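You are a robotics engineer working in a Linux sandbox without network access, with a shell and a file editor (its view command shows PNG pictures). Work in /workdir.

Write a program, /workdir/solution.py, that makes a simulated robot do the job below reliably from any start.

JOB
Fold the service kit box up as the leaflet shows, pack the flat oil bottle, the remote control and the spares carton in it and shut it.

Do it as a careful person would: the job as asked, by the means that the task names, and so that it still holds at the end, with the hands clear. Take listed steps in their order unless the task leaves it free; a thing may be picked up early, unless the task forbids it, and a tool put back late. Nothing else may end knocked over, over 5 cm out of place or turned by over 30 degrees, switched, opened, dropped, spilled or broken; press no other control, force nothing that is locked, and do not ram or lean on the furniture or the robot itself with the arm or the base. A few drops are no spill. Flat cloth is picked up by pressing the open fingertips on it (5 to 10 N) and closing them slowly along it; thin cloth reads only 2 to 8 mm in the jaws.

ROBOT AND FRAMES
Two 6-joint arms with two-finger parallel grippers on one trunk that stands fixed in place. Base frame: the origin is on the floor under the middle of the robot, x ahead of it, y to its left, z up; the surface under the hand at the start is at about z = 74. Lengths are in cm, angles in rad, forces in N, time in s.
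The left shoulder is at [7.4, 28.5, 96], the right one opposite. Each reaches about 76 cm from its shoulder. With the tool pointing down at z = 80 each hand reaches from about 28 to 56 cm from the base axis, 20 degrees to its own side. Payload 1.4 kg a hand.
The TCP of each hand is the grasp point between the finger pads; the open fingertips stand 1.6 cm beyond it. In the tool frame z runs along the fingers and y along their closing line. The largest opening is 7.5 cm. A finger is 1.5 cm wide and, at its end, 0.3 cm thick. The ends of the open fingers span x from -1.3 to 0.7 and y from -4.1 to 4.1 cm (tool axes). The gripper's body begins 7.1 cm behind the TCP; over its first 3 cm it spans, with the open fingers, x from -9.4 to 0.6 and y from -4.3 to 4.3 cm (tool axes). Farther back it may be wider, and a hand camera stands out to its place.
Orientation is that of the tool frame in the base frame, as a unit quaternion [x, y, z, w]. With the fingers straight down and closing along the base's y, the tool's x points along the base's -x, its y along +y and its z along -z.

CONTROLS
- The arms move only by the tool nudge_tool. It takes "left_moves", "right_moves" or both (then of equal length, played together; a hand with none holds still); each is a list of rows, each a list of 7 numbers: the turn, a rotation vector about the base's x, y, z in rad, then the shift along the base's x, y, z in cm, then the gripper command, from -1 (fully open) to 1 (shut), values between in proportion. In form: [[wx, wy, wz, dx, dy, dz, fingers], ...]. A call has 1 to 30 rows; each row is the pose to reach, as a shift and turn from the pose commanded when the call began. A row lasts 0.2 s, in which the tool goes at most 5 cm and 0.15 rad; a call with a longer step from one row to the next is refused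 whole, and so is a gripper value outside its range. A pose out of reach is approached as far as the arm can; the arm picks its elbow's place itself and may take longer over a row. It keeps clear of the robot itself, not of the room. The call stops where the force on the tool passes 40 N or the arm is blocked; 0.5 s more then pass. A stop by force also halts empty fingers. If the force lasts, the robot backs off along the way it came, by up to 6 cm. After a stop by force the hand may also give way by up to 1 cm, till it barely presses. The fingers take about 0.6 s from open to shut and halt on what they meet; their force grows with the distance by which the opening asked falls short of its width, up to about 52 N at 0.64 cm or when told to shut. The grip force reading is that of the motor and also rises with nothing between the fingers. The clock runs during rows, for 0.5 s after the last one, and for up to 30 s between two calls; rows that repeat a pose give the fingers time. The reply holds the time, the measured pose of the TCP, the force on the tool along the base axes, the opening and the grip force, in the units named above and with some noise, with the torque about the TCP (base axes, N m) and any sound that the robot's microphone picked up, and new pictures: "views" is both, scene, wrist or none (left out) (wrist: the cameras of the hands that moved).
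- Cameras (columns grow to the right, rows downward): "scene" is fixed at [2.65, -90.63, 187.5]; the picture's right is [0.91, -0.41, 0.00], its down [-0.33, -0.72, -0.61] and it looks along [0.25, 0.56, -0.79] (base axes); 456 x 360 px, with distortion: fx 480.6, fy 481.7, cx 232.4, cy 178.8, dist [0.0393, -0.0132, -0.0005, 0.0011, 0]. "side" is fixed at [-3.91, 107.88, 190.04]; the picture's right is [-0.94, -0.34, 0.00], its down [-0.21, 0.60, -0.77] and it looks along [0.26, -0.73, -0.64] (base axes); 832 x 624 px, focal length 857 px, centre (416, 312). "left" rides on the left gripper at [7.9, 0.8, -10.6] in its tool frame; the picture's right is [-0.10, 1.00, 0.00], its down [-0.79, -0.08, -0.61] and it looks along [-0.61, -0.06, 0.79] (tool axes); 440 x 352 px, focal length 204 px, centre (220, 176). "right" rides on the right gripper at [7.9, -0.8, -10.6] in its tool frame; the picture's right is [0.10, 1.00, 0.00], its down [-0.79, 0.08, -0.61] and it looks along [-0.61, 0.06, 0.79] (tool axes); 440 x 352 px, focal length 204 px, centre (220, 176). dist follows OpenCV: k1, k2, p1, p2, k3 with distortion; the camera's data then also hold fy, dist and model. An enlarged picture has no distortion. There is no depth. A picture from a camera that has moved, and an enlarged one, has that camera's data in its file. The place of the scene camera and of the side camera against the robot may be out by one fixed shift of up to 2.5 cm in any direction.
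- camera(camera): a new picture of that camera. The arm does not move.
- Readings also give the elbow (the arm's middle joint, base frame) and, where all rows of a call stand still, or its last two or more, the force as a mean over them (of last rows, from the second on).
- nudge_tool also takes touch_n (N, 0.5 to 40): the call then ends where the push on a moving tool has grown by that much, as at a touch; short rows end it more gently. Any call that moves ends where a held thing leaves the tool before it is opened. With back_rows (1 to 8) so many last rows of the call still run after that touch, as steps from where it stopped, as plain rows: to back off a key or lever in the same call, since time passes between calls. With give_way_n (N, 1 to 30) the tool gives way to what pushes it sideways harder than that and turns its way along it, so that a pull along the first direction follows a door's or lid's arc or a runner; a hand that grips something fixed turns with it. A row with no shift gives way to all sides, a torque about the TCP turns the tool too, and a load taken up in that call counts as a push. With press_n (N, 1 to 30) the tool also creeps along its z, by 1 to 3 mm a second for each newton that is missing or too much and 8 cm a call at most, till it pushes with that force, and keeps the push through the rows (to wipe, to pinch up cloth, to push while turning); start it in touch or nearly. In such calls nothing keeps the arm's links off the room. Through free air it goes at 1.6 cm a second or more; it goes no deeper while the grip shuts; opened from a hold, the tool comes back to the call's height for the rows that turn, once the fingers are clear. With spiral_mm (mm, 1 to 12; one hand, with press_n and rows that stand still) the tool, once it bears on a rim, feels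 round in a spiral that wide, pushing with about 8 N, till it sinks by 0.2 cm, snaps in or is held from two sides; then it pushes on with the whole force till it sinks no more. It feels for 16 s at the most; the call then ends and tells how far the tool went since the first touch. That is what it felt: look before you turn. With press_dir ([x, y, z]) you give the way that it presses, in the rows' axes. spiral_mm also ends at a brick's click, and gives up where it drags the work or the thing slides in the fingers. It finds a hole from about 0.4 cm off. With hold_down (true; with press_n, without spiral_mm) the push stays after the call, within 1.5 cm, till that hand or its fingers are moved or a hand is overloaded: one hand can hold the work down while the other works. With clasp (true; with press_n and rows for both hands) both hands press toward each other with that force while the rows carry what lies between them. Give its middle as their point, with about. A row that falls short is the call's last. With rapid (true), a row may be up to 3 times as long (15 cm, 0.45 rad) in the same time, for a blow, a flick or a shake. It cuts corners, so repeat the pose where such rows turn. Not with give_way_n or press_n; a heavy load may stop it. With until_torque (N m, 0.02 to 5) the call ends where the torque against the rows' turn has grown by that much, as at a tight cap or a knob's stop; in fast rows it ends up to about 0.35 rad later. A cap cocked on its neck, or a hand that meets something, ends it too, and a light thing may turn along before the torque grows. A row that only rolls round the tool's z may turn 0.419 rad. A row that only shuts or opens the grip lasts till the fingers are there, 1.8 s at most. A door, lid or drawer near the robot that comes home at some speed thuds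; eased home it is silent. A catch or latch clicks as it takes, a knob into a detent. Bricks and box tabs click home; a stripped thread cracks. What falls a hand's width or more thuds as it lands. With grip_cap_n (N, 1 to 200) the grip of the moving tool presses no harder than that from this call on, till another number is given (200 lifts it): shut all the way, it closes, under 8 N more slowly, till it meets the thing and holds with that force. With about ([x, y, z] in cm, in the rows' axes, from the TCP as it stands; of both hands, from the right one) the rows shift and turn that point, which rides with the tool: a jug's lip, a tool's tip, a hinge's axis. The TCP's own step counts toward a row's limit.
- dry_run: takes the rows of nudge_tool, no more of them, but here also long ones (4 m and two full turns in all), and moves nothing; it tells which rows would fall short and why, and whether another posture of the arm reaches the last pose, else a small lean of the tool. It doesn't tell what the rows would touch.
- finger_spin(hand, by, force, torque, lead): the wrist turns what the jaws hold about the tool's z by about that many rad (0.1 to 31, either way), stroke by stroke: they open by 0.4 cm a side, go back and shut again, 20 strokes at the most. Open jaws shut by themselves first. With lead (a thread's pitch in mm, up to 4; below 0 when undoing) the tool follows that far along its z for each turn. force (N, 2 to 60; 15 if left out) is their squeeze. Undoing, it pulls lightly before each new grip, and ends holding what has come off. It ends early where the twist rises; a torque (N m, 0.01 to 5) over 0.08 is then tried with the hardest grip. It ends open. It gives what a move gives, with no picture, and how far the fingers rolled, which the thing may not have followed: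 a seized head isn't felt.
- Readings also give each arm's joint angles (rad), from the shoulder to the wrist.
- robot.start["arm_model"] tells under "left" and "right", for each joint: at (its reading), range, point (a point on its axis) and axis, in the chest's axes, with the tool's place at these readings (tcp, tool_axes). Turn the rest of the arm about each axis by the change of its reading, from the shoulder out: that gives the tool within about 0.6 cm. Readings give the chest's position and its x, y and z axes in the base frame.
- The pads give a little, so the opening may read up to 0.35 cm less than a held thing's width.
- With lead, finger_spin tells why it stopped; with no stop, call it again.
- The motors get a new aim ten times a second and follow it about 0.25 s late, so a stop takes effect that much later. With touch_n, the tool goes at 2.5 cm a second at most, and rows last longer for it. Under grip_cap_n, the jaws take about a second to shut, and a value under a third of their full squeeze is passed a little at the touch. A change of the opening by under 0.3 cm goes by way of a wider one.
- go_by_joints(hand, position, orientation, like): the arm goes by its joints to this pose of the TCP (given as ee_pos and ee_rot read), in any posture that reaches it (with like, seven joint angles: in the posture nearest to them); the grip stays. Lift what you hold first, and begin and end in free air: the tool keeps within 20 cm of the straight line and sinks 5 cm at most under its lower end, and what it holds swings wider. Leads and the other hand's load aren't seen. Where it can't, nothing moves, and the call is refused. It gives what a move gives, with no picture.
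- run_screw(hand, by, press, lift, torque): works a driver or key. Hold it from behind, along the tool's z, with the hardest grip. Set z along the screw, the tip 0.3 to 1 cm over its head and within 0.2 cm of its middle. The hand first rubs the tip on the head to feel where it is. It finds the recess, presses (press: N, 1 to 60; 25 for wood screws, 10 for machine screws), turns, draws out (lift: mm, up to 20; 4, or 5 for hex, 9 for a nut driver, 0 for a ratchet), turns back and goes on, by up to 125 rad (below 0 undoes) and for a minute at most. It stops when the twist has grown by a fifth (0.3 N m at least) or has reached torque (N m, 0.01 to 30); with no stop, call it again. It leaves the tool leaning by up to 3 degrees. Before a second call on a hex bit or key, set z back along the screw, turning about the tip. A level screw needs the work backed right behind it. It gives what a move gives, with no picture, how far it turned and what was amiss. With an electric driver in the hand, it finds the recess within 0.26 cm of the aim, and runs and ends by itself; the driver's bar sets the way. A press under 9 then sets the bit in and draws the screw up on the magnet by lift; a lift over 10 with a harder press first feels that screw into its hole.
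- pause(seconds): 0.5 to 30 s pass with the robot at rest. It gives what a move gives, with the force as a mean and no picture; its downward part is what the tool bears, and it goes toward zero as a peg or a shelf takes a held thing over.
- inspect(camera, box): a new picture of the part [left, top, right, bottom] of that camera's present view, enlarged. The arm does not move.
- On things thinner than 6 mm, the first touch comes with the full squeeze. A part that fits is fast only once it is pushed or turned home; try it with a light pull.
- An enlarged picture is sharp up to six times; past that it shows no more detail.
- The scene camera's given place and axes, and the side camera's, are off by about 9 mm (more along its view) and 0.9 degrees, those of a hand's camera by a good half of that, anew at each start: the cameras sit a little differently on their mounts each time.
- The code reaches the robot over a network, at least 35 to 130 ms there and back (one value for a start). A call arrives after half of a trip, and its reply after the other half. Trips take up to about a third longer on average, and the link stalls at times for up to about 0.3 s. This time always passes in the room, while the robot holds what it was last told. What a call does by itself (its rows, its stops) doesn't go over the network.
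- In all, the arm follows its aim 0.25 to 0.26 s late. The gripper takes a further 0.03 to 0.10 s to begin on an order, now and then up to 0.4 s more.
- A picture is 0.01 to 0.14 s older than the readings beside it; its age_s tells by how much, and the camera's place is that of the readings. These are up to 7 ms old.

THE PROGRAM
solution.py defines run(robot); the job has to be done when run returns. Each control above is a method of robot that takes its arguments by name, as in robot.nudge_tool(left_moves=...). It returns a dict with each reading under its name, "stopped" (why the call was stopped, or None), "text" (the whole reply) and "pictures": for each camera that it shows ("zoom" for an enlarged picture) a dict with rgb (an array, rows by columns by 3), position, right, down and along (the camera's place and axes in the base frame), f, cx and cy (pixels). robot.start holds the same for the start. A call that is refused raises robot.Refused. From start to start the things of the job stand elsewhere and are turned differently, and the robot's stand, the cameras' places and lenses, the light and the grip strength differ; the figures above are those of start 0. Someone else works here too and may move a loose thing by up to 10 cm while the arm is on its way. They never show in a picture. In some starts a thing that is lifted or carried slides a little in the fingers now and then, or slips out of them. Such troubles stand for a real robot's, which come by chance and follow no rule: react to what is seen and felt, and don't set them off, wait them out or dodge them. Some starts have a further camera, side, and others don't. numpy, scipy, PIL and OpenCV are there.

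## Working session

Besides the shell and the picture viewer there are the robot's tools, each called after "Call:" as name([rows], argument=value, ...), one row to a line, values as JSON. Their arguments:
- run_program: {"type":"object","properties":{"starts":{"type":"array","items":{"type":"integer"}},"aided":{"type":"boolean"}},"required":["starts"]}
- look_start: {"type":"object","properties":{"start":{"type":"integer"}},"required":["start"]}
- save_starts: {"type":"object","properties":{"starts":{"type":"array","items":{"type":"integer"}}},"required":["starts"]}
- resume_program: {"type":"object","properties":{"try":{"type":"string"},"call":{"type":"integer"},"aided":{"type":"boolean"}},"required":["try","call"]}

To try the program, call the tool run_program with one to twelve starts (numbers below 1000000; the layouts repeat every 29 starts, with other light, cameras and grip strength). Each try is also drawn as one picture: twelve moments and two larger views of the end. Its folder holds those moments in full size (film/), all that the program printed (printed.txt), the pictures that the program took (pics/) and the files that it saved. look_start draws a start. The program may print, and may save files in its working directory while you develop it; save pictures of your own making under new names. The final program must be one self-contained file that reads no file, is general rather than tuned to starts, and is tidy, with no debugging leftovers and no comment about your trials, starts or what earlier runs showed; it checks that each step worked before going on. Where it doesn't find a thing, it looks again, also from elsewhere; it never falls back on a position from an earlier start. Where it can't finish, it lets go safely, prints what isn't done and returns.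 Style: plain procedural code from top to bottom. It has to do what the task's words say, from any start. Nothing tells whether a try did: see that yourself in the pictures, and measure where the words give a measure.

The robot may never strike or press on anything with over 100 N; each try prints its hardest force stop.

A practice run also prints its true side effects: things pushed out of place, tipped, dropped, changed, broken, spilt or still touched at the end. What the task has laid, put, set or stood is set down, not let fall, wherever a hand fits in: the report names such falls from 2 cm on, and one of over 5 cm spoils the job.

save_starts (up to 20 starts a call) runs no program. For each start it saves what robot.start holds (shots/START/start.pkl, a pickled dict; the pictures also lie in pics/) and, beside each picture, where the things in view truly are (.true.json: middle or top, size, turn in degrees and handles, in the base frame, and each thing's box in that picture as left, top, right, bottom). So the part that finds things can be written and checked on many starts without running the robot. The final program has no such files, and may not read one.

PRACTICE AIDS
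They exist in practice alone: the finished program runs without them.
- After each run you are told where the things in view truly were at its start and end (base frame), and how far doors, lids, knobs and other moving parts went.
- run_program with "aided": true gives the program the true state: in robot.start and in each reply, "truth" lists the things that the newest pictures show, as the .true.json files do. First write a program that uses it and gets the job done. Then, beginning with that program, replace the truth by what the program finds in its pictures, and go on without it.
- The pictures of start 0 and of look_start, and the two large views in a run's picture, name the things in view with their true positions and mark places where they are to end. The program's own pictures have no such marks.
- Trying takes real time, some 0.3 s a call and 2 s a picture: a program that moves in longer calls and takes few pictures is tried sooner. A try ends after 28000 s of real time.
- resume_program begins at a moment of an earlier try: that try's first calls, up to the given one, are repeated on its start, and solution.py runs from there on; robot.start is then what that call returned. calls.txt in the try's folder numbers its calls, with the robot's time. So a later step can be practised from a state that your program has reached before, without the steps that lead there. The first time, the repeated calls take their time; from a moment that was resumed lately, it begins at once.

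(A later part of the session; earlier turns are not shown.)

```bash
cd /workdir; wc -l dev/p*.py dev/d0.py; cat dev/p1_arm.py; cat dev/p3_setup.py
```

```text
   262 dev/p1_arm.py
    86 dev/p2_box.py
   356 dev/p2_see.py
   423 dev/p3_setup.py
   410 dev/p4_fold.py
   294 dev/p5_pack.py
    70 dev/p6_job.py
    12 dev/prof.py
   144 dev/d0.py
  2057 total
"""Fold the service kit box, pack it and shut it."""
import itertools
import re

import cv2
import numpy as np
from scipy.ndimage import map_coordinates, median_filter, minimum_filter
from scipy.spatial.distance import cdist
from scipy.spatial.transform import Rotation

HANDS = ('left', 'right')
OTHER = {'left': 'right', 'right': 'left'}
X, Y, Z = np.eye(3)
DEG = np.pi / 180

# Everything the program has learnt so far in this run.
S = {}


class Trouble(Exception):
    """A step that could not be finished."""


class OutOfReach(Trouble):
    """A step for which no posture of the arms was found."""


class GivenUp(Exception):
    """A step that has failed too often."""


# ---------------------------------------------------------------- geometry

def vec(*v):
    return np.array(v, float)


def unit(v):
    return np.asarray(v, float) / np.linalg.norm(v)


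def turn(axis, angle=1.0):
    """Rotation matrix of the rotation vector axis * angle."""
    return cv2.Rodrigues(np.asarray(axis, float) * angle)[0]


def rotvec(R):
    return Rotation.from_matrix(R).as_rotvec()


def cross(a, b):
    """Cross product of two vectors, or of two lists of them."""
    return a[..., [1, 2, 0]] * b[..., [2, 0, 1]] - a[..., [2, 0, 1]] * b[..., [1, 2, 0]]


def tool_axes(along, closing):
    """Tool orientation from the way the fingers point and their closing line."""
    z = unit(along)
    y = unit(closing - z * np.dot(closing, z))
    return np.column_stack([cross(y, z), y, z])


# ---------------------------------------------------------------- the arms

SHOULDER = {'left': vec(6, 30, 96), 'right': vec(6, -30, 96)}
UPPER, FORE, CRANK, WRIST = 26.4, 25.22, 0.2402, 7.4
HAND = vec(4.45, 0, 16.63)
LOW = vec(-2.58, -1.53, 0.04, -1.53, 0.04, -2.05)
HIGH = vec(2.58, 2.05, 3.05, 1.53, 3.10, 2.05)
FRICTION = vec(4, 13, 9, 6, 6, 6) / 1000     # rad by which a joint trails its command
BACKLASH = 0.0022                            # rad by which a link trails its motor
SAG = vec(0, 0.5, 2, 3, 2, 0) / 1000           # rad per N m between motor and link
STIFF = vec(80, 80, 80, 10, 10, 10)          # N m per rad
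TIP = 1.6
OPEN = 7.5


def chain(hand, q):
    """TCP, tool axes, and a point and the axis of each joint."""
    R1 = turn(Z, q[0])
    p2 = SHOULDER[hand] + 2 * R1[:, 0]
    lean = lambda a: R1[:, 0] * np.sin(a) + Z * np.cos(a)
    p3 = p2 + UPPER * lean(q[1])
    p4 = p3 + FORE * lean(q[1] + q[2] - CRANK)
    R4 = R1 @ turn(Y, q[1] + q[2] + q[3])
    p5 = p4 + WRIST * R4[:, 2]
    R = R4 @ turn(X, q[4] - np.pi / 2) @ turn(Z, q[5])
    return (p5 + R @ HAND, R, np.array([SHOULDER[hand], p2, p3, p4, p5, p5]),
            np.array([Z, R1[:, 1], R1[:, 1], R1[:, 1], R4[:, 0], R[:, 2]]))


def solve_arm(hand, p, R):
    """Joint angles for a tool pose, and the room left to the limits (below 0: out of reach)."""
    w = p - R @ HAND - SHOULDER[hand]
    q1 = np.arctan2(w[1], w[0])
    L = turn(Z, -q1) @ R
    pitch = np.arctan2(L[0, 2], L[2, 2]) % (2 * np.pi)
    M = turn(Y, -pitch) @ L
    r, z = np.hypot(w[0], w[1]) - 2 - WRIST * np.sin(pitch), w[2] - WRIST * np.cos(pitch)
    c = (r * r + z * z - UPPER ** 2 - FORE ** 2) / (2 * UPPER * FORE)
    bend = np.arccos(np.clip(c, -1, 1))
    q2 = np.arctan2(r, z) - np.arctan2(FORE * np.sin(bend), UPPER + FORE * np.cos(bend))
    q = vec(q1, q2, bend + CRANK, pitch - q2 - bend - CRANK,
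            np.arctan2(-M[1, 2], M[2, 2]) + np.pi / 2, np.arctan2(-M[0, 1], M[0, 0]))
    return q, min((q - LOW).min(), (HIGH - q).min(), 2 * (0.98 - c))


def read_joints(hand, reply):
    """The six joint readings, both arms in the right arm's senses of turn."""
    q = np.array(reply[hand + '_joint angles'], float)[[0, 1, 3, 4, 5, 6]]
    return q if hand == 'right' else q * vec(-1, 1, 1, 1, -1, -1) + vec(0, 0, 0, 0, np.pi, 0)


def torques(hand, q, goal):
    """Joint torques (N m) of a goal's force, which acts e cm from between the fingertips along their line."""
    p, R, at, axes = chain(hand, q)
    return (cross(p + R @ vec(0, goal['e'], TIP) - at, goal['f']) * axes).sum(1) / 100


def weight_torques(hand, q):
    p, R, at, axes = chain(hand, q)
    links = [(1, (at[1] + at[2]) / 2, 14.4), (2, (at[2] + at[3]) / 2, 9.6), (3, (at[3] + at[4]) / 2, 4.6),
             (4, at[4], 3.9), (5, at[4] + 6.5 * R[:, 2], 6.9)]
    return sum((cross(c - at, -n * Z) * axes).sum(1) * (np.arange(6) <= j) for j, c, n in links) / 100


def link_shift(hand, q, sense, goal):
    """How far the links stand from their motors' readings, apart from the fixed offsets."""
    return SAG * (weight_torques(hand, q) - torques(hand, q, goal)) - BACKLASH * sense


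def link_angles(hand):
    """Present joint readings with sag and backlash, but without the fixed offsets."""
    q = read_joints(hand, S['reply'])
    return q + link_shift(hand, q, S['sense'][hand], S['goal'][hand])


def hand_pose(hand):
    """Best knowledge of where the point between the fingertips is, and of the tool's axes."""
    p, R = chain(hand, link_angles(hand) + S['est'][hand][:6])[:2]
    return p + TIP * R[:, 2], R


def call(name, **args):
    reply = getattr(S['robot'], name)(**args)
    if 'left_joint angles' in reply:
        S['reply'] = reply
    return reply


def start_arms(robot):
    S.update(robot=robot, reply=robot.start, cmd={}, goal={}, sense={}, trim={}, want={})
    for hand in HANDS:
        S['sense'][hand], S['trim'][hand] = np.zeros(6), np.zeros(6)
        S['goal'][hand] = {'f': np.zeros(3), 'w': OPEN, 'e': 0.0}
        resume_from_readings(hand)


def resume_from_readings(hand):
    reply = S['reply']
    S['cmd'][hand] = vec(*reply[hand + '_ee_pos']), Rotation.from_quat(reply[hand + '_ee_rot']).as_matrix()
    S['want'][hand] = read_joints(hand, reply)
    S['trim'][hand] = np.zeros(6)
    S['goal'][hand] = {**S['goal'][hand], 'f': np.zeros(3)}
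    S['goal'][hand]['p'], S['goal'][hand]['R'] = hand_pose(hand)


def motor_angles(hand, goal, sense):
    """Joint readings at which the fingertips are truly at the goal."""
    q, room = solve_arm(hand, goal['p'] - TIP * goal['R'][:, 2], goal['R'])
    q = q - S['est'][hand][:6]
    return q - link_shift(hand, q, sense, goal), room


def blend(a, b, share):
    out = {k: a[k] + share * (b[k] - a[k]) for k in 'pfwe'}
    out['R'] = turn(rotvec(b['R'] @ a['R'].T), share) @ a['R']
    return out


def move(step=2.0, still=1, views=None, **args):
    """Lead one or both hands through goals: dicts of the fingertips' place p, the tool's axes R,
    the opening w and the force f to push with. What a goal leaves out stays as it was."""
    ways = {h: args.pop(h) for h in HANDS if h in args}
    ways = {h: w if isinstance(w, list) else [w] for h, w in ways.items()}
    goals = {h: [S['goal'][h]] for h in ways}
    for i in range(max(map(len, ways.values()))):
        legs = {h: (goals[h][-1], {**goals[h][-1], **(w[i] if i < len(w) else {})}) for h, w in ways.items()}
        n = max(max(np.linalg.norm(b['p'] - a['p']) / step, np.linalg.norm(rotvec(b['R'] @ a['R'].T)) / 0.11,
                    np.linalg.norm(b['f'] - a['f']) / 4, abs(b['w'] - a['w']) / 2.5) for a, b in legs.values())
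        n = max(1, int(np.ceil(n - 1e-6)))
        for h, (a, b) in legs.items():
            goals[h] += [blend(a, b, (k + 1) / n) for k in range(n)]
    rows = {h: [] for h in ways}
    for h in ways:
        sense, before = S['sense'][h], motor_angles(h, goals[h][0], 0)[0]
        for goal in goals[h][1:] + goals[h][-1:] * still:
            q, room = motor_angles(h, goal, 0)
            if room < -0.02:
                raise Trouble('the %s hand cannot reach %s' % (h, np.round(goal['p'], 1)))
            sense, before = np.clip(sense + (q - before) / 0.003, -1, 1), q
            q = q + BACKLASH * sense
            aim = q + FRICTION * sense + torques(h, q, goal) / STIFF + S['trim'][h]
            rows[h].append((goal, sense, q, chain(h, np.clip(aim, LOW + vec(0, 0, 0.3, 0, 0, 0), HIGH))[:2]))
    return play(rows, views, args)


def play(rows, views, args, again=2):
    """Send the rows in calls of 30, with rows put in where a step would be too long.
    A stop lets both hands go slack: a hand that held the card down does so again, and work on the card goes on."""
    last = {h: S['cmd'][h] for h in rows}
    fine = {h: [] for h in rows}
    for row in zip(*rows.values()):
        row = dict(zip(rows, row))
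        steps = {h: (r[3][0] - last[h][0], rotvec(r[3][1] @ last[h][1].T)) for h, r in row.items()}
        n = 1 + int(max(max(np.linalg.norm(d) / 4.9, np.linalg.norm(w) / 0.147) for d, w in steps.values()))
        for h, (d, w) in steps.items():
            fine[h] += [row[h][:3] + ((last[h][0] + d * k / n, turn(w, k / n) @ last[h][1]),) for k in range(1, n + 1)]
            last[h] = row[h][3]
    total = len(next(iter(fine.values())))
    for first in range(0, total, 30):
        more = {'views': views} if views and first + 30 >= total else {}
        for h in fine:
            p0, R0 = S['cmd'][h]
            part = fine[h][first:first + 30]
            more[h + '_moves'] = [[*rotvec(R @ R0.T).tolist(), *(p - p0).tolist(),
                                   float(np.clip(1 - 2 * goal['w'] / OPEN, -1, 1))] for goal, _, _, (p, R) in part]
            S['goal'][h], S['sense'][h], S['want'][h], S['cmd'][h] = part[-1]
        reply = call('nudge_tool', **args, **more)
        if reply['stopped']:
            goals, S['astray'] = dict(S['goal']), True
            for h in HANDS:
                resume_from_readings(h)
            for h in HANDS:
                if h not in fine and goals[h]['f'].any() and again:
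                    move(**{h: goals[h]})
            row = re.search(r'row (\d+)', reply['stopped'])
            row = first + int(row.group(1)) - 1 if row else first
            let_slip = 'held thing' in reply['stopped'] and not S.get('carrying')
            if again > 0 and (let_slip or any(way[row][0]['f'].any() for way in fine.values())):
                return play({h: way[row:] + way[-1:] for h, way in fine.items()}, views, args, again - (0.5 if let_slip else 2))
            break
    return reply


def miss(hand):
    """From the goal to where the fingertips are."""
    return hand_pose(hand)[0] - S['goal'][hand]['p']


def settle(*hands, within=0.12, views=None):
    """In free air: correct the command until the fingertips are at their goal."""
    for _ in range(3):
        off = [h for h in hands if np.linalg.norm(miss(h)) > within]
        if not off:
            break
        for h in off:
            short = S['want'][h] - read_joints(h, S['reply'])
            sense = np.where(np.abs(short) > 0.002, np.sign(short), S['sense'][h])
            S['trim'][h] = np.clip(S['trim'][h] + 0.7 * short * (sense * S['sense'][h] > 0.5), -0.03, 0.03)
            S['sense'][h] = sense
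        move(**{h: {} for h in off})


# ---------------------------------------------------------------- getting about

def by_joints(hand, goal, via=5, start=None):
    """Goals along the joint-space line from the present goal."""
    start = start or S['goal'][hand]
    ends = [solve_arm(hand, g['p'] - TIP * g['R'][:, 2], g['R'])[0] for g in (start, {**start, **goal})]
    way = []
    for share in np.linspace(0, 1, via + 1)[1:]:
        p, R = chain(hand, ends[0] + share * (ends[1] - ends[0]))[:2]
        way.append({**goal, 'p': p + TIP * R[:, 2], 'R': R})
    return way


def outward(hand, p):
    """Level direction from the shoulder to a point."""
    return unit((p - SHOULDER[hand]) * vec(1, 1, 0))


def natural(hand, p, lean=0.0, roll=0.0, swing=0.0):
    """Fingers down at p, leaning away from the shoulder and to its left, rolled about their axis."""
    out = outward(hand, p)
    left = cross(Z, out)
    return turn(left, -lean) @ turn(out, swing) @ tool_axes(-Z, left) @ turn(Z, roll)


def rest(hand):
    p = SHOULDER[hand] + vec(24, 2 if hand == 'left' else -2, -2)
    return {'p': p, 'R': natural(hand, p), 'f': np.zeros(3)}


def room(hand, goal):
    return solve_arm(hand, goal['p'] - TIP * goal['R'][:, 2], goal['R'])[1]


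def viewpoint(hand, target, roll, swing, height):
    """A goal from which the hand's camera has the target a little above the fingertips in its picture."""
    best = None
    for lean in np.arange(-0.3, 0.71, 0.1):
        p = target + height * Z
        for _ in range(3):
            R = natural(hand, p, lean, roll, swing)
            eye, sight = R @ vec(7.9, 0, -12.2), R @ vec(-0.45, 0, 0.89)
            p = target + sight * (height + eye[2]) / sight[2] - eye
        goal = {'p': p, 'R': R, 'w': OPEN}
        score = min(room(hand, goal), 0.2) * 5 - abs(lean) * 0.3
        if best is None or score > best[0]:
            best = score, goal
    return best[1]


def survey():
    """Both hands look at the flat blank from several postures."""
    views = []
    for hand in HANDS:
        move(step=4, **{OTHER[hand]: by_joints(OTHER[hand], rest(OTHER[hand]))})
        for roll, swing, height, y in ((0, 0, 18, 7), (1.2, 0.25, 11, 2), (0.2, -0.35, 9, 10), (-1.2, -0.1, 14, 7), (-0.4, 0.35, 9, 0)):
            goal = viewpoint(hand, on_box(0, y), roll, swing, height)
            if room(hand, goal) > 0.03:
                reply = move(step=4, views='wrist', **{hand: by_joints(hand, goal)})
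                views.append(take_view(hand, reply['pictures'][hand]))
    agree = calibrate(views)
    for hand in HANDS:
        S['goal'][hand]['p'], S['goal'][hand]['R'] = hand_pose(hand)
    return agree


# Corners of the gripper's body and of the camera, and balls round them, from the fingertips in tool axes.
HULL = np.array([(x, y, z) for x in (-9.4, 0.6) for y in (-4.3, 4.3) for z in (-8.7, -14)]
                + [(x, y, z) for x in (6, 10) for y in (-3, 3) for z in (-11.5, -15)])
BODY = np.array([(-2, 2, -10.5, 3), (-2, -2, -10.5, 3), (-7, 2, -10.5, 3), (-7, -2, -10.5, 3), (-4.8, 0, -14, 5.8),
                 (3, 0, -13, 1.5), (8.3, 0, -12.7, 2.5)])
FINGER = np.array([(0, 0.1, -0.3, 0.5), (-0.3, 0.2, -1.5, 0.8), (-1.3, 0.2, -1.8, 0.6), (-0.3, 0.3, -3, 0.8), (-1.4, 0.3, -3, 0.7),
                   (-2.5, 0.3, -3.2, 0.7), (-0.6, 0.7, -5, 1.1), (-2.3, 0.7, -5, 1), (-3.9, 0.7, -5, 1), (-1, 1.2, -7, 1.5),
                   (-3.5, 1.2, -7, 1.5), (-5.7, 1.2, -7, 1.5), (-7.9, 1.2, -7.3, 1.4)])


def arm_balls(hand, goal, commanded=False):
    """Middles and radii of balls that hold the arm at a goal, or at the command that gives the goal's force."""
    q = solve_arm(hand, goal['p'] - TIP * goal['R'][:, 2], goal['R'])[0]
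    p, R, at, _ = chain(hand, q + torques(hand, q, goal) / STIFF if commanded else q)
    arm = [at[4]] + [at[3] + share * (at[2] - at[3]) for share in (0, 0.25, 0.5, 0.75, 1)]
    finger = FINGER + vec(0, goal['w'] / 2, 0, 0)
    tool = np.vstack([BODY, finger, finger * vec(1, -1, 1, 1)])
< truncated lines 359-366 >
... panel_frames(with_angles(change)).items():
            low, high = np.min(PANELS[name][3], 0), np.max(PANELS[name][3], 0)
            grid = np.meshgrid(*[np.linspace(a, b, int(b - a) + 2) for a, b in zip(low, high)], [0])
            points.append(np.reshape(grid, (3, -1)).T @ R.T + t)
    points = np.vstack(points)
    points = points[points[:, 2] > S['est']['table'][0] + 1.5]
    return points, np.full(len(points), 0.3)


def gap(a, b):
    return (cdist(a[0], b[0]) - a[1][:, None] - b[1]).min()


def away_from(balls, point):
    """The balls apart from those level with a point or below it that lie close by."""
    keep = (np.linalg.norm(balls[0] - point, axis=1) > 6) | (balls[0][:, 2] > point[2] + 0.3)
    return balls[0][keep], balls[1][keep]


def swept(hand, goals):
    balls = [arm_balls(hand, goal) for goal in goals] + [arm_balls(hand, goal, True) for goal in goals if np.any(goal['f'])]
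    return tuple(map(np.concatenate, zip(*balls)))


def margin(hand, goal):
    """Room to the joint limits, the bench, the leaflet and the robot's own stand; above 0 the goal can be used."""
    q, left = solve_arm(hand, goal['p'] - TIP * goal['R'][:, 2], goal['R'])
    if left < 0.03:
        return left - 0.03
    p, _, at, _ = chain(hand, q)
    if np.any(goal['f']):
        aim = q + torques(hand, q, goal) / STIFF
        left = min(left, (aim - LOW).min(), (HIGH - aim).min(), (11.8 - np.linalg.norm(chain(hand, aim)[0] - p)) / 10)
    hull = goal['p'] + HULL @ goal['R'].T
    points, radius = np.vstack([hull, at[3:5]]), np.r_[np.full(len(hull), 1.5), 5.5, 5.5]
    stand = np.maximum.reduce([points[:, 0] - 15, points[:, 2] - 89.3, np.abs(points[:, 1]) - 42]) - radius
    heights = hull[:, 2] - S['est']['table'][0]
    leaflet = np.interp(hull[:, 1], MAP_Y, S['far']) + 0.35 * heights - hull[:, 0] - 1.5
    return min(left - 0.03, stand.min() / 20, (heights.min() - 1) / 20, leaflet.min() / 10)


def ranked(hand, way, options, cost):
    """The options whose way(hand, *option) the hand can follow, as (merit, option, goals), best first."""
    found = []
    for option in itertools.product(*options):
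        goals, least = way(hand, *option), 0.2
        for goal in goals:
            least = min(least, margin(hand, goal))
            if least < 0:
                break
        else:
            found.append((least - cost(hand, *option), option, goals))
    return sorted(found, key=lambda f: -f[0])


def choose(way, options, cost, hands=HANDS, gap_needed=0):
    """The hand and the options that suit a way best and keep its body off the card."""
    card = card_balls()
    found = [(*f, hand) for hand in hands for f in ranked(hand, way, options, cost)]
    for _, option, goals, hand in sorted(found, key=lambda f: -f[0]):
        if all(gap(arm_balls(hand, goal), away_from(card, goal['p'])) > gap_needed for goal in goals):
            return hand, option
    raise OutOfReach('no hand can reach the work')


def aim(tip, R, w=0.0, finger=0, f=(0, 0, 0)):
    """The goal that puts one fingertip (1 or -1; 0 for their middle) at tip."""
    return {'p': tip - finger * w / 2 * R[:, 1], 'R': R, 'w': w, 'e': finger * w / 2, 'f': vec(*f)}


def above(hand, goal, height):
    """A goal raised, and leant outward as far as the arm needs for that."""
    p = goal['p'] + height * Z
    tries = [{**goal, 'p': p, 'R': turn(cross(outward(hand, p), Z), lean) @ goal['R'], 'f': np.zeros(3)}
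             for lean in np.arange(0, 0.5, 0.06)]
    return next((g for g in tries if room(hand, g) > 0.04), tries[0])


def choose_pair(way, options, cost, spots, force, *changes):
    """A hand and options for the work, and the goal with which the other hand holds the card down meanwhile.
    spots lists (price, point) where it may do so."""
    def holding(hand, spot, lean, roll, swing):
        return [aim(spots[spot][1], natural(hand, spots[spot][1], lean, roll, swing), f=-share * force * Z)]

    best, card = (-np.inf, None), card_balls(*changes)
    spots = [spot for spot in spots if spot[1][0] > S['edge'] + 2]
    ways = {hand: ranked(hand, way, options, cost)[:40] for hand in HANDS}
    for share, hand in itertools.product((1, 0.82), HANDS):
        works = ways[hand] if share == 1 or best[1] is None else []
        holds = works and ranked(OTHER[hand], holding,
                                 (range(len(spots)), (-0.15, 0.05, 0.25, 0.45, 0.7), np.arange(-1.6, 1.7, 0.8), (-0.5, -0.25, 0, 0.25, 0.5)),
                                 lambda hand, spot, lean, roll, swing: spots[spot][0] + 0.4 * (lean ** 2 + swing ** 2))
        holds = [(h[0], h[2][0], arm_balls(OTHER[hand], h[2][0])) for h in holds]
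        holds = [h for h in holds if gap(h[2], away_from(card, h[1]['p'])) > 1]
        for merit, option, goals in works:
            busy = swept(hand, goals + [above(hand, goals[0], 7), above(hand, goals[-1], 7)])
            for worth, hold, still in holds:
                if merit + worth <= best[0]:
                    break
                free = gap(busy, still)
                if free > 2.5 and merit + worth + min(free - 5, 0) / 30 > best[0]:
                    best = merit + worth + min(free - 5, 0) / 30, (hand, option, hold)
    if best[1] is None:
        raise OutOfReach('the two hands cannot reach the work together')
    return best[1]


def joints_of(hand, goal):
    return solve_arm(hand, goal['p'] - TIP * goal['R'][:, 2], goal['R'])[0]


def route(hand, now, goal, other):
    """The best of a few ways through free air, and how clear it keeps of the other arm's balls."""
    a, b, home = joints_of(hand, now), joints_of(hand, goal), joints_of(hand, rest(hand))
    floor = min(now['p'][2], goal['p'][2]) - 1
    mix = lambda q, r, joints: np.where(np.isin(np.arange(6), joints), r, q)
    best = None
    for stops in ([], [mix(a, b, [5])], [mix(b, a, [5])], [mix(home, a, [5]), mix(home, b, [5])],
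                  [mix(a, home, [1, 2, 3]), mix(b, home, [1, 2, 3])], [mix(a, home, [0]), mix(b, home, [0])]):
        way = []
        for q, r in zip([a] + stops, stops + [b]):
            for share in np.linspace(0, 1, 2 + int(np.abs((r - q) * vec(7, 7, 6, 4, 4, 3)).max()))[1:]:
                p, R = chain(hand, q + share * (r - q))[:2]
                way.append(above(hand, {**goal, 'p': p + TIP * R[:, 2], 'R': R}, max(floor - (p + TIP * R[:, 2])[2], 0)))
        way[-1] = goal
        clear = gap(swept(hand, way), other) - 9 * (min(margin(hand, g) for g in way) < -0.03)
        if best is None or clear > best[0] + 0.1:
            best = clear, way
        if clear > 1.5:
            break
    return best


def over_card(hand, way):
    """The goals, raised where the card stands high near them."""
    card, raised = card_balls()[0], []
    for goal in way:
        top = card[np.linalg.norm(card[:, :2] - goal['p'][:2], axis=1) < 9, 2].max(initial=0)
        raised.append(above(hand, goal, max(top + 2.2 - goal['p'][2], 0)))
    return raised


def fly(ways, views=None):
    """Lead the hands along their ways through free air, and over whatever card stands up."""
    ways = {hand: over_card(hand, [S['goal'][hand]] + way) + way[-1:] for hand, way in ways.items()}
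    for hand, way in ways.items():
        ways[hand] = [b for a, b in zip([S['goal'][hand]] + way, way) if np.linalg.norm(a['R'] - b['R']) + np.linalg.norm(a['p'] - b['p']) > 0.05] or way[-1:]
    reply = move(step=4.5, views=views, **ways)
    for hand, way in ways.items():
        if 'held thing' in (reply['stopped'] or '') and S.get('carrying'):
            raise Trouble('what the %s hand held has slipped out' % hand)
        if reply['stopped'] or np.linalg.norm(miss(hand)) > 1.5:
            say('fly', hand, miss(hand))
            resume_from_readings(hand)
            reply = move(views=views, **{hand: [above(hand, S['goal'][hand], 2), way[-1]]})
            if reply['stopped'] or np.linalg.norm(miss(hand)) > 1.5:
                resume_from_readings(hand)
                raise Trouble('the %s hand did not get through' % hand)
    return reply


def travel(hand, goal, views=None):
    """Through free air to a goal, clear of the other arm."""
    now = {**S['goal'][hand], 'f': np.zeros(3)}
    clear, way = route(hand, now, {**now, **goal}, arm_balls(OTHER[hand], S['goal'][OTHER[hand]]))
    if clear < 0: say('route', hand, clear)
    return fly({hand: way}, views)


def withdraw():
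    """The hands go back to their resting places together, keeping their rolls.
    After a stop their commands are known only roughly, so they are set anew there."""
    ways = {}
    for hand in HANDS:
        p, R = chain(hand, np.r_[joints_of(hand, rest(hand))[:5], joints_of(hand, S['goal'][hand])[5]])[:2]
        if np.linalg.norm(p + TIP * R[:, 2] - S['goal'][hand]['p']) > 1:
            ways[hand] = by_joints(hand, {'p': p + TIP * R[:, 2], 'R': R, 'f': np.zeros(3)})
    if ways:
        fly(ways)
    if S.pop('astray', False):
        for hand in HANDS:
            p, R = S['cmd'][hand]
            call('go_by_joints', hand=hand, position=p.tolist(), orientation=Rotation.from_matrix(R).as_quat().tolist(),
                 like=list(S['reply'][hand + '_joint angles']))
            S['trim'][hand] = np.zeros(6)


def back_off(hand, length):
    """Let the force go and draw the hand back along its fingers."""
    goal = S['goal'][hand]
    move(**{hand: [{'f': np.zeros(3)}, above(hand, {**goal, 'p': goal['p'] - length * goal['R'][:, 2]}, 0)]})


def release():
    """After a mishap: stop pushing, set down what is held, let go and lift both hands."""
    for hand in HANDS:
        p, R = hand_pose(hand)
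        width = S['reply'][hand + '_grip_width']
        move(**{hand: {'p': p, 'R': R, 'f': np.zeros(3)}})
        if S.get('carrying') == hand and width > 1.5:
            move(step=1, touch_n=8, **{hand: above(hand, S['goal'][hand], S['est']['table'][0] + 0.5 - p[2])})
        move(still=2, grip_cap_n=200, **{hand: {'w': min(width + 1.5, OPEN) if width > 0.1 else 0}})
    S['carrying'] = None
    for hand in sorted(HANDS, key=lambda hand: -S['goal'][hand]['p'][2]):
        low = S['est']['table'][0] + 13 - S['goal'][hand]['p'][2]
        if low > 0:
            move(**{hand: above(hand, S['goal'][hand], low)})


def fingertip(hand):
    """Where the fingertip that does the work is."""
    p, R = hand_pose(hand)
    return p + S['goal'][hand]['e'] * R[:, 1]


def lacking(hand):
    """How far the working fingertip is short of its goal, and the force that would make that up in free air."""
    goal = S['goal'][hand]
    short = goal['p'] + goal['e'] * goal['R'][:, 1] - fingertip(hand)
    lever = np.column_stack([torques(hand, S['want'][hand], {**goal, 'f': d}) for d in np.eye(3)])
    return short, np.linalg.solve(100 * lever.T @ (lever / STIFF[:, None]), short)


def capped(v, most):
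    return v * min(1, most / (np.linalg.norm(v) + 1e-9))


def push(hand, goals, most=14, gain=0.6):
    """Along the goals one by one, adding to their forces what the fingertip turns out to need."""
    more = np.zeros(3)
    for goal in goals:
        if move(step=0.7, views=V, **{hand: {**goal, 'f': capped(goal['f'] + more, most)}})['stopped']:
            raise Trouble('the %s hand was stopped while pushing' % hand)
        short, force = lacking(hand)
        trace(hand)
        if np.linalg.norm(short) > 3.5:
            move(**{hand: {'f': np.zeros(3)}})
            raise Trouble('the %s hand lost its touch' % hand)
        more = S['goal'][hand]['f'] - goal['f'] + gain * force


def take_hold(hand, hold):
    travel(hand, above(hand, hold, 7))
    move(still=2, **{hand: [above(hand, hold, 0.5), above(hand, hold, 0.2), hold]})
    if np.linalg.norm(miss(hand)) > 1.6:
        raise Trouble('the %s hand did not come down on the card' % hand)


def let_go(hand):
    move(**{hand: [{'f': np.zeros(3)}, above(hand, S['goal'][hand], 7)]})


def spots_at(xs, ys, best=(0, 0), price=0.01):
    """Places on the card to hold it down at, dearer the farther they lie from the best one."""
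    return [(price * np.hypot(x - best[0], y - best[1]), on_box(x, y, CARD)) for x in xs for y in ys]


# ---------------------------------------------------------------- looking

LOOKOUTS = ((26, 22, 0.1, 0), (36, 24, 0.25, 0))
MORE_LOOKOUTS = ((24, 40, 0.2, 0.6), (38, 34, 0.5, 0.3), (36, 13, 0.3, 0), (44, 18, 0.55, 0))


def wrist_views(reply):
    return [take_view(hand, pic) for hand, pic in reply['pictures'].items() if hand in HANDS]


def look_around(stations):
    """Both hands look over the bench from stations (x, y to the hand's own side, lean, turn outward)."""
    views = []
    for x, y, lean, swing in stations:
        ways = {}
        for hand, sign in zip(HANDS, (1, -1)):
            R = turn(Z, sign * swing) @ turn(Y, -lean) @ tool_axes(-Z, Y)
            ways[hand] = by_joints(hand, {'p': vec(x, sign * y, S['est']['table'][0] + 27), 'R': R, 'w': 0.0})
        views += wrist_views(fly(ways, 'wrist'))
    return views


def look_along():
    """The hands look along the box from its two ends."""
    ways = {}
    for end, y in ((-1, -18), (1, 32)):
        def way(hand, back, lean):
            R = tool_axes(box_dir(0, -0.3 * end, -1) + lean * X, box_dir(end, 0))
            return over_card(hand, [{'p': on_box(0, y, 22) - back * X, 'R': R, 'w': 0.0, 'f': np.zeros(3)}])

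        hand = 'left' if box_dir(0, end)[1] > 0 else 'right'
        found = ranked(hand, way, ((0, 5, 10, 15), (0, 0.25, 0.5)), lambda hand, back, lean: 0.05 * back + lean)
        if found:
            ways[hand] = by_joints(hand, found[0][2][0])
    return wrist_views(fly(ways, 'wrist')) if ways else look_around(LOOKOUTS)


def observe(name=None):
    """Look at the box until the estimates agree with what is seen, if need be from farther off."""
    lost = False
    for _ in range(4):
        before = S['est']
        withdraw()
        S['views'] = look_around(LOOKOUTS) if lost else look_along()
        lost = track(S['views'], name).max() < 0.3
        if lost:
            S['est'] = before
        elif np.linalg.norm(S['est']['box'][:2] - before['box'][:2]) < 4:
            return
    raise Trouble('the box is not to be made out')


def attempt(step, *args):
    """Do a step; after a mishap let go. Where it was out of reach, the work place shifts."""
    try:
        step(*args)
        return True
    except Trouble as why:
        print('Trying again, because %s.' % why)
        say('TROUBLE', why)
        S['shifts'] += isinstance(why, OutOfReach)
        release()
        return False


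def until(done, name, step, *args, tries=5):
    """Do a step, look at what came of it, and go on till it has worked. name is the panel that it bends."""
    while not done():
        if not tries:
            raise GivenUp('%s did not work' % ' '.join([step.__name__.replace('_', ' ')] + [a for a in args if isinstance(a, str)]))
        tries -= 1
        attempt(step, *args)
        if not attempt(observe, name):
            observe(name)
```

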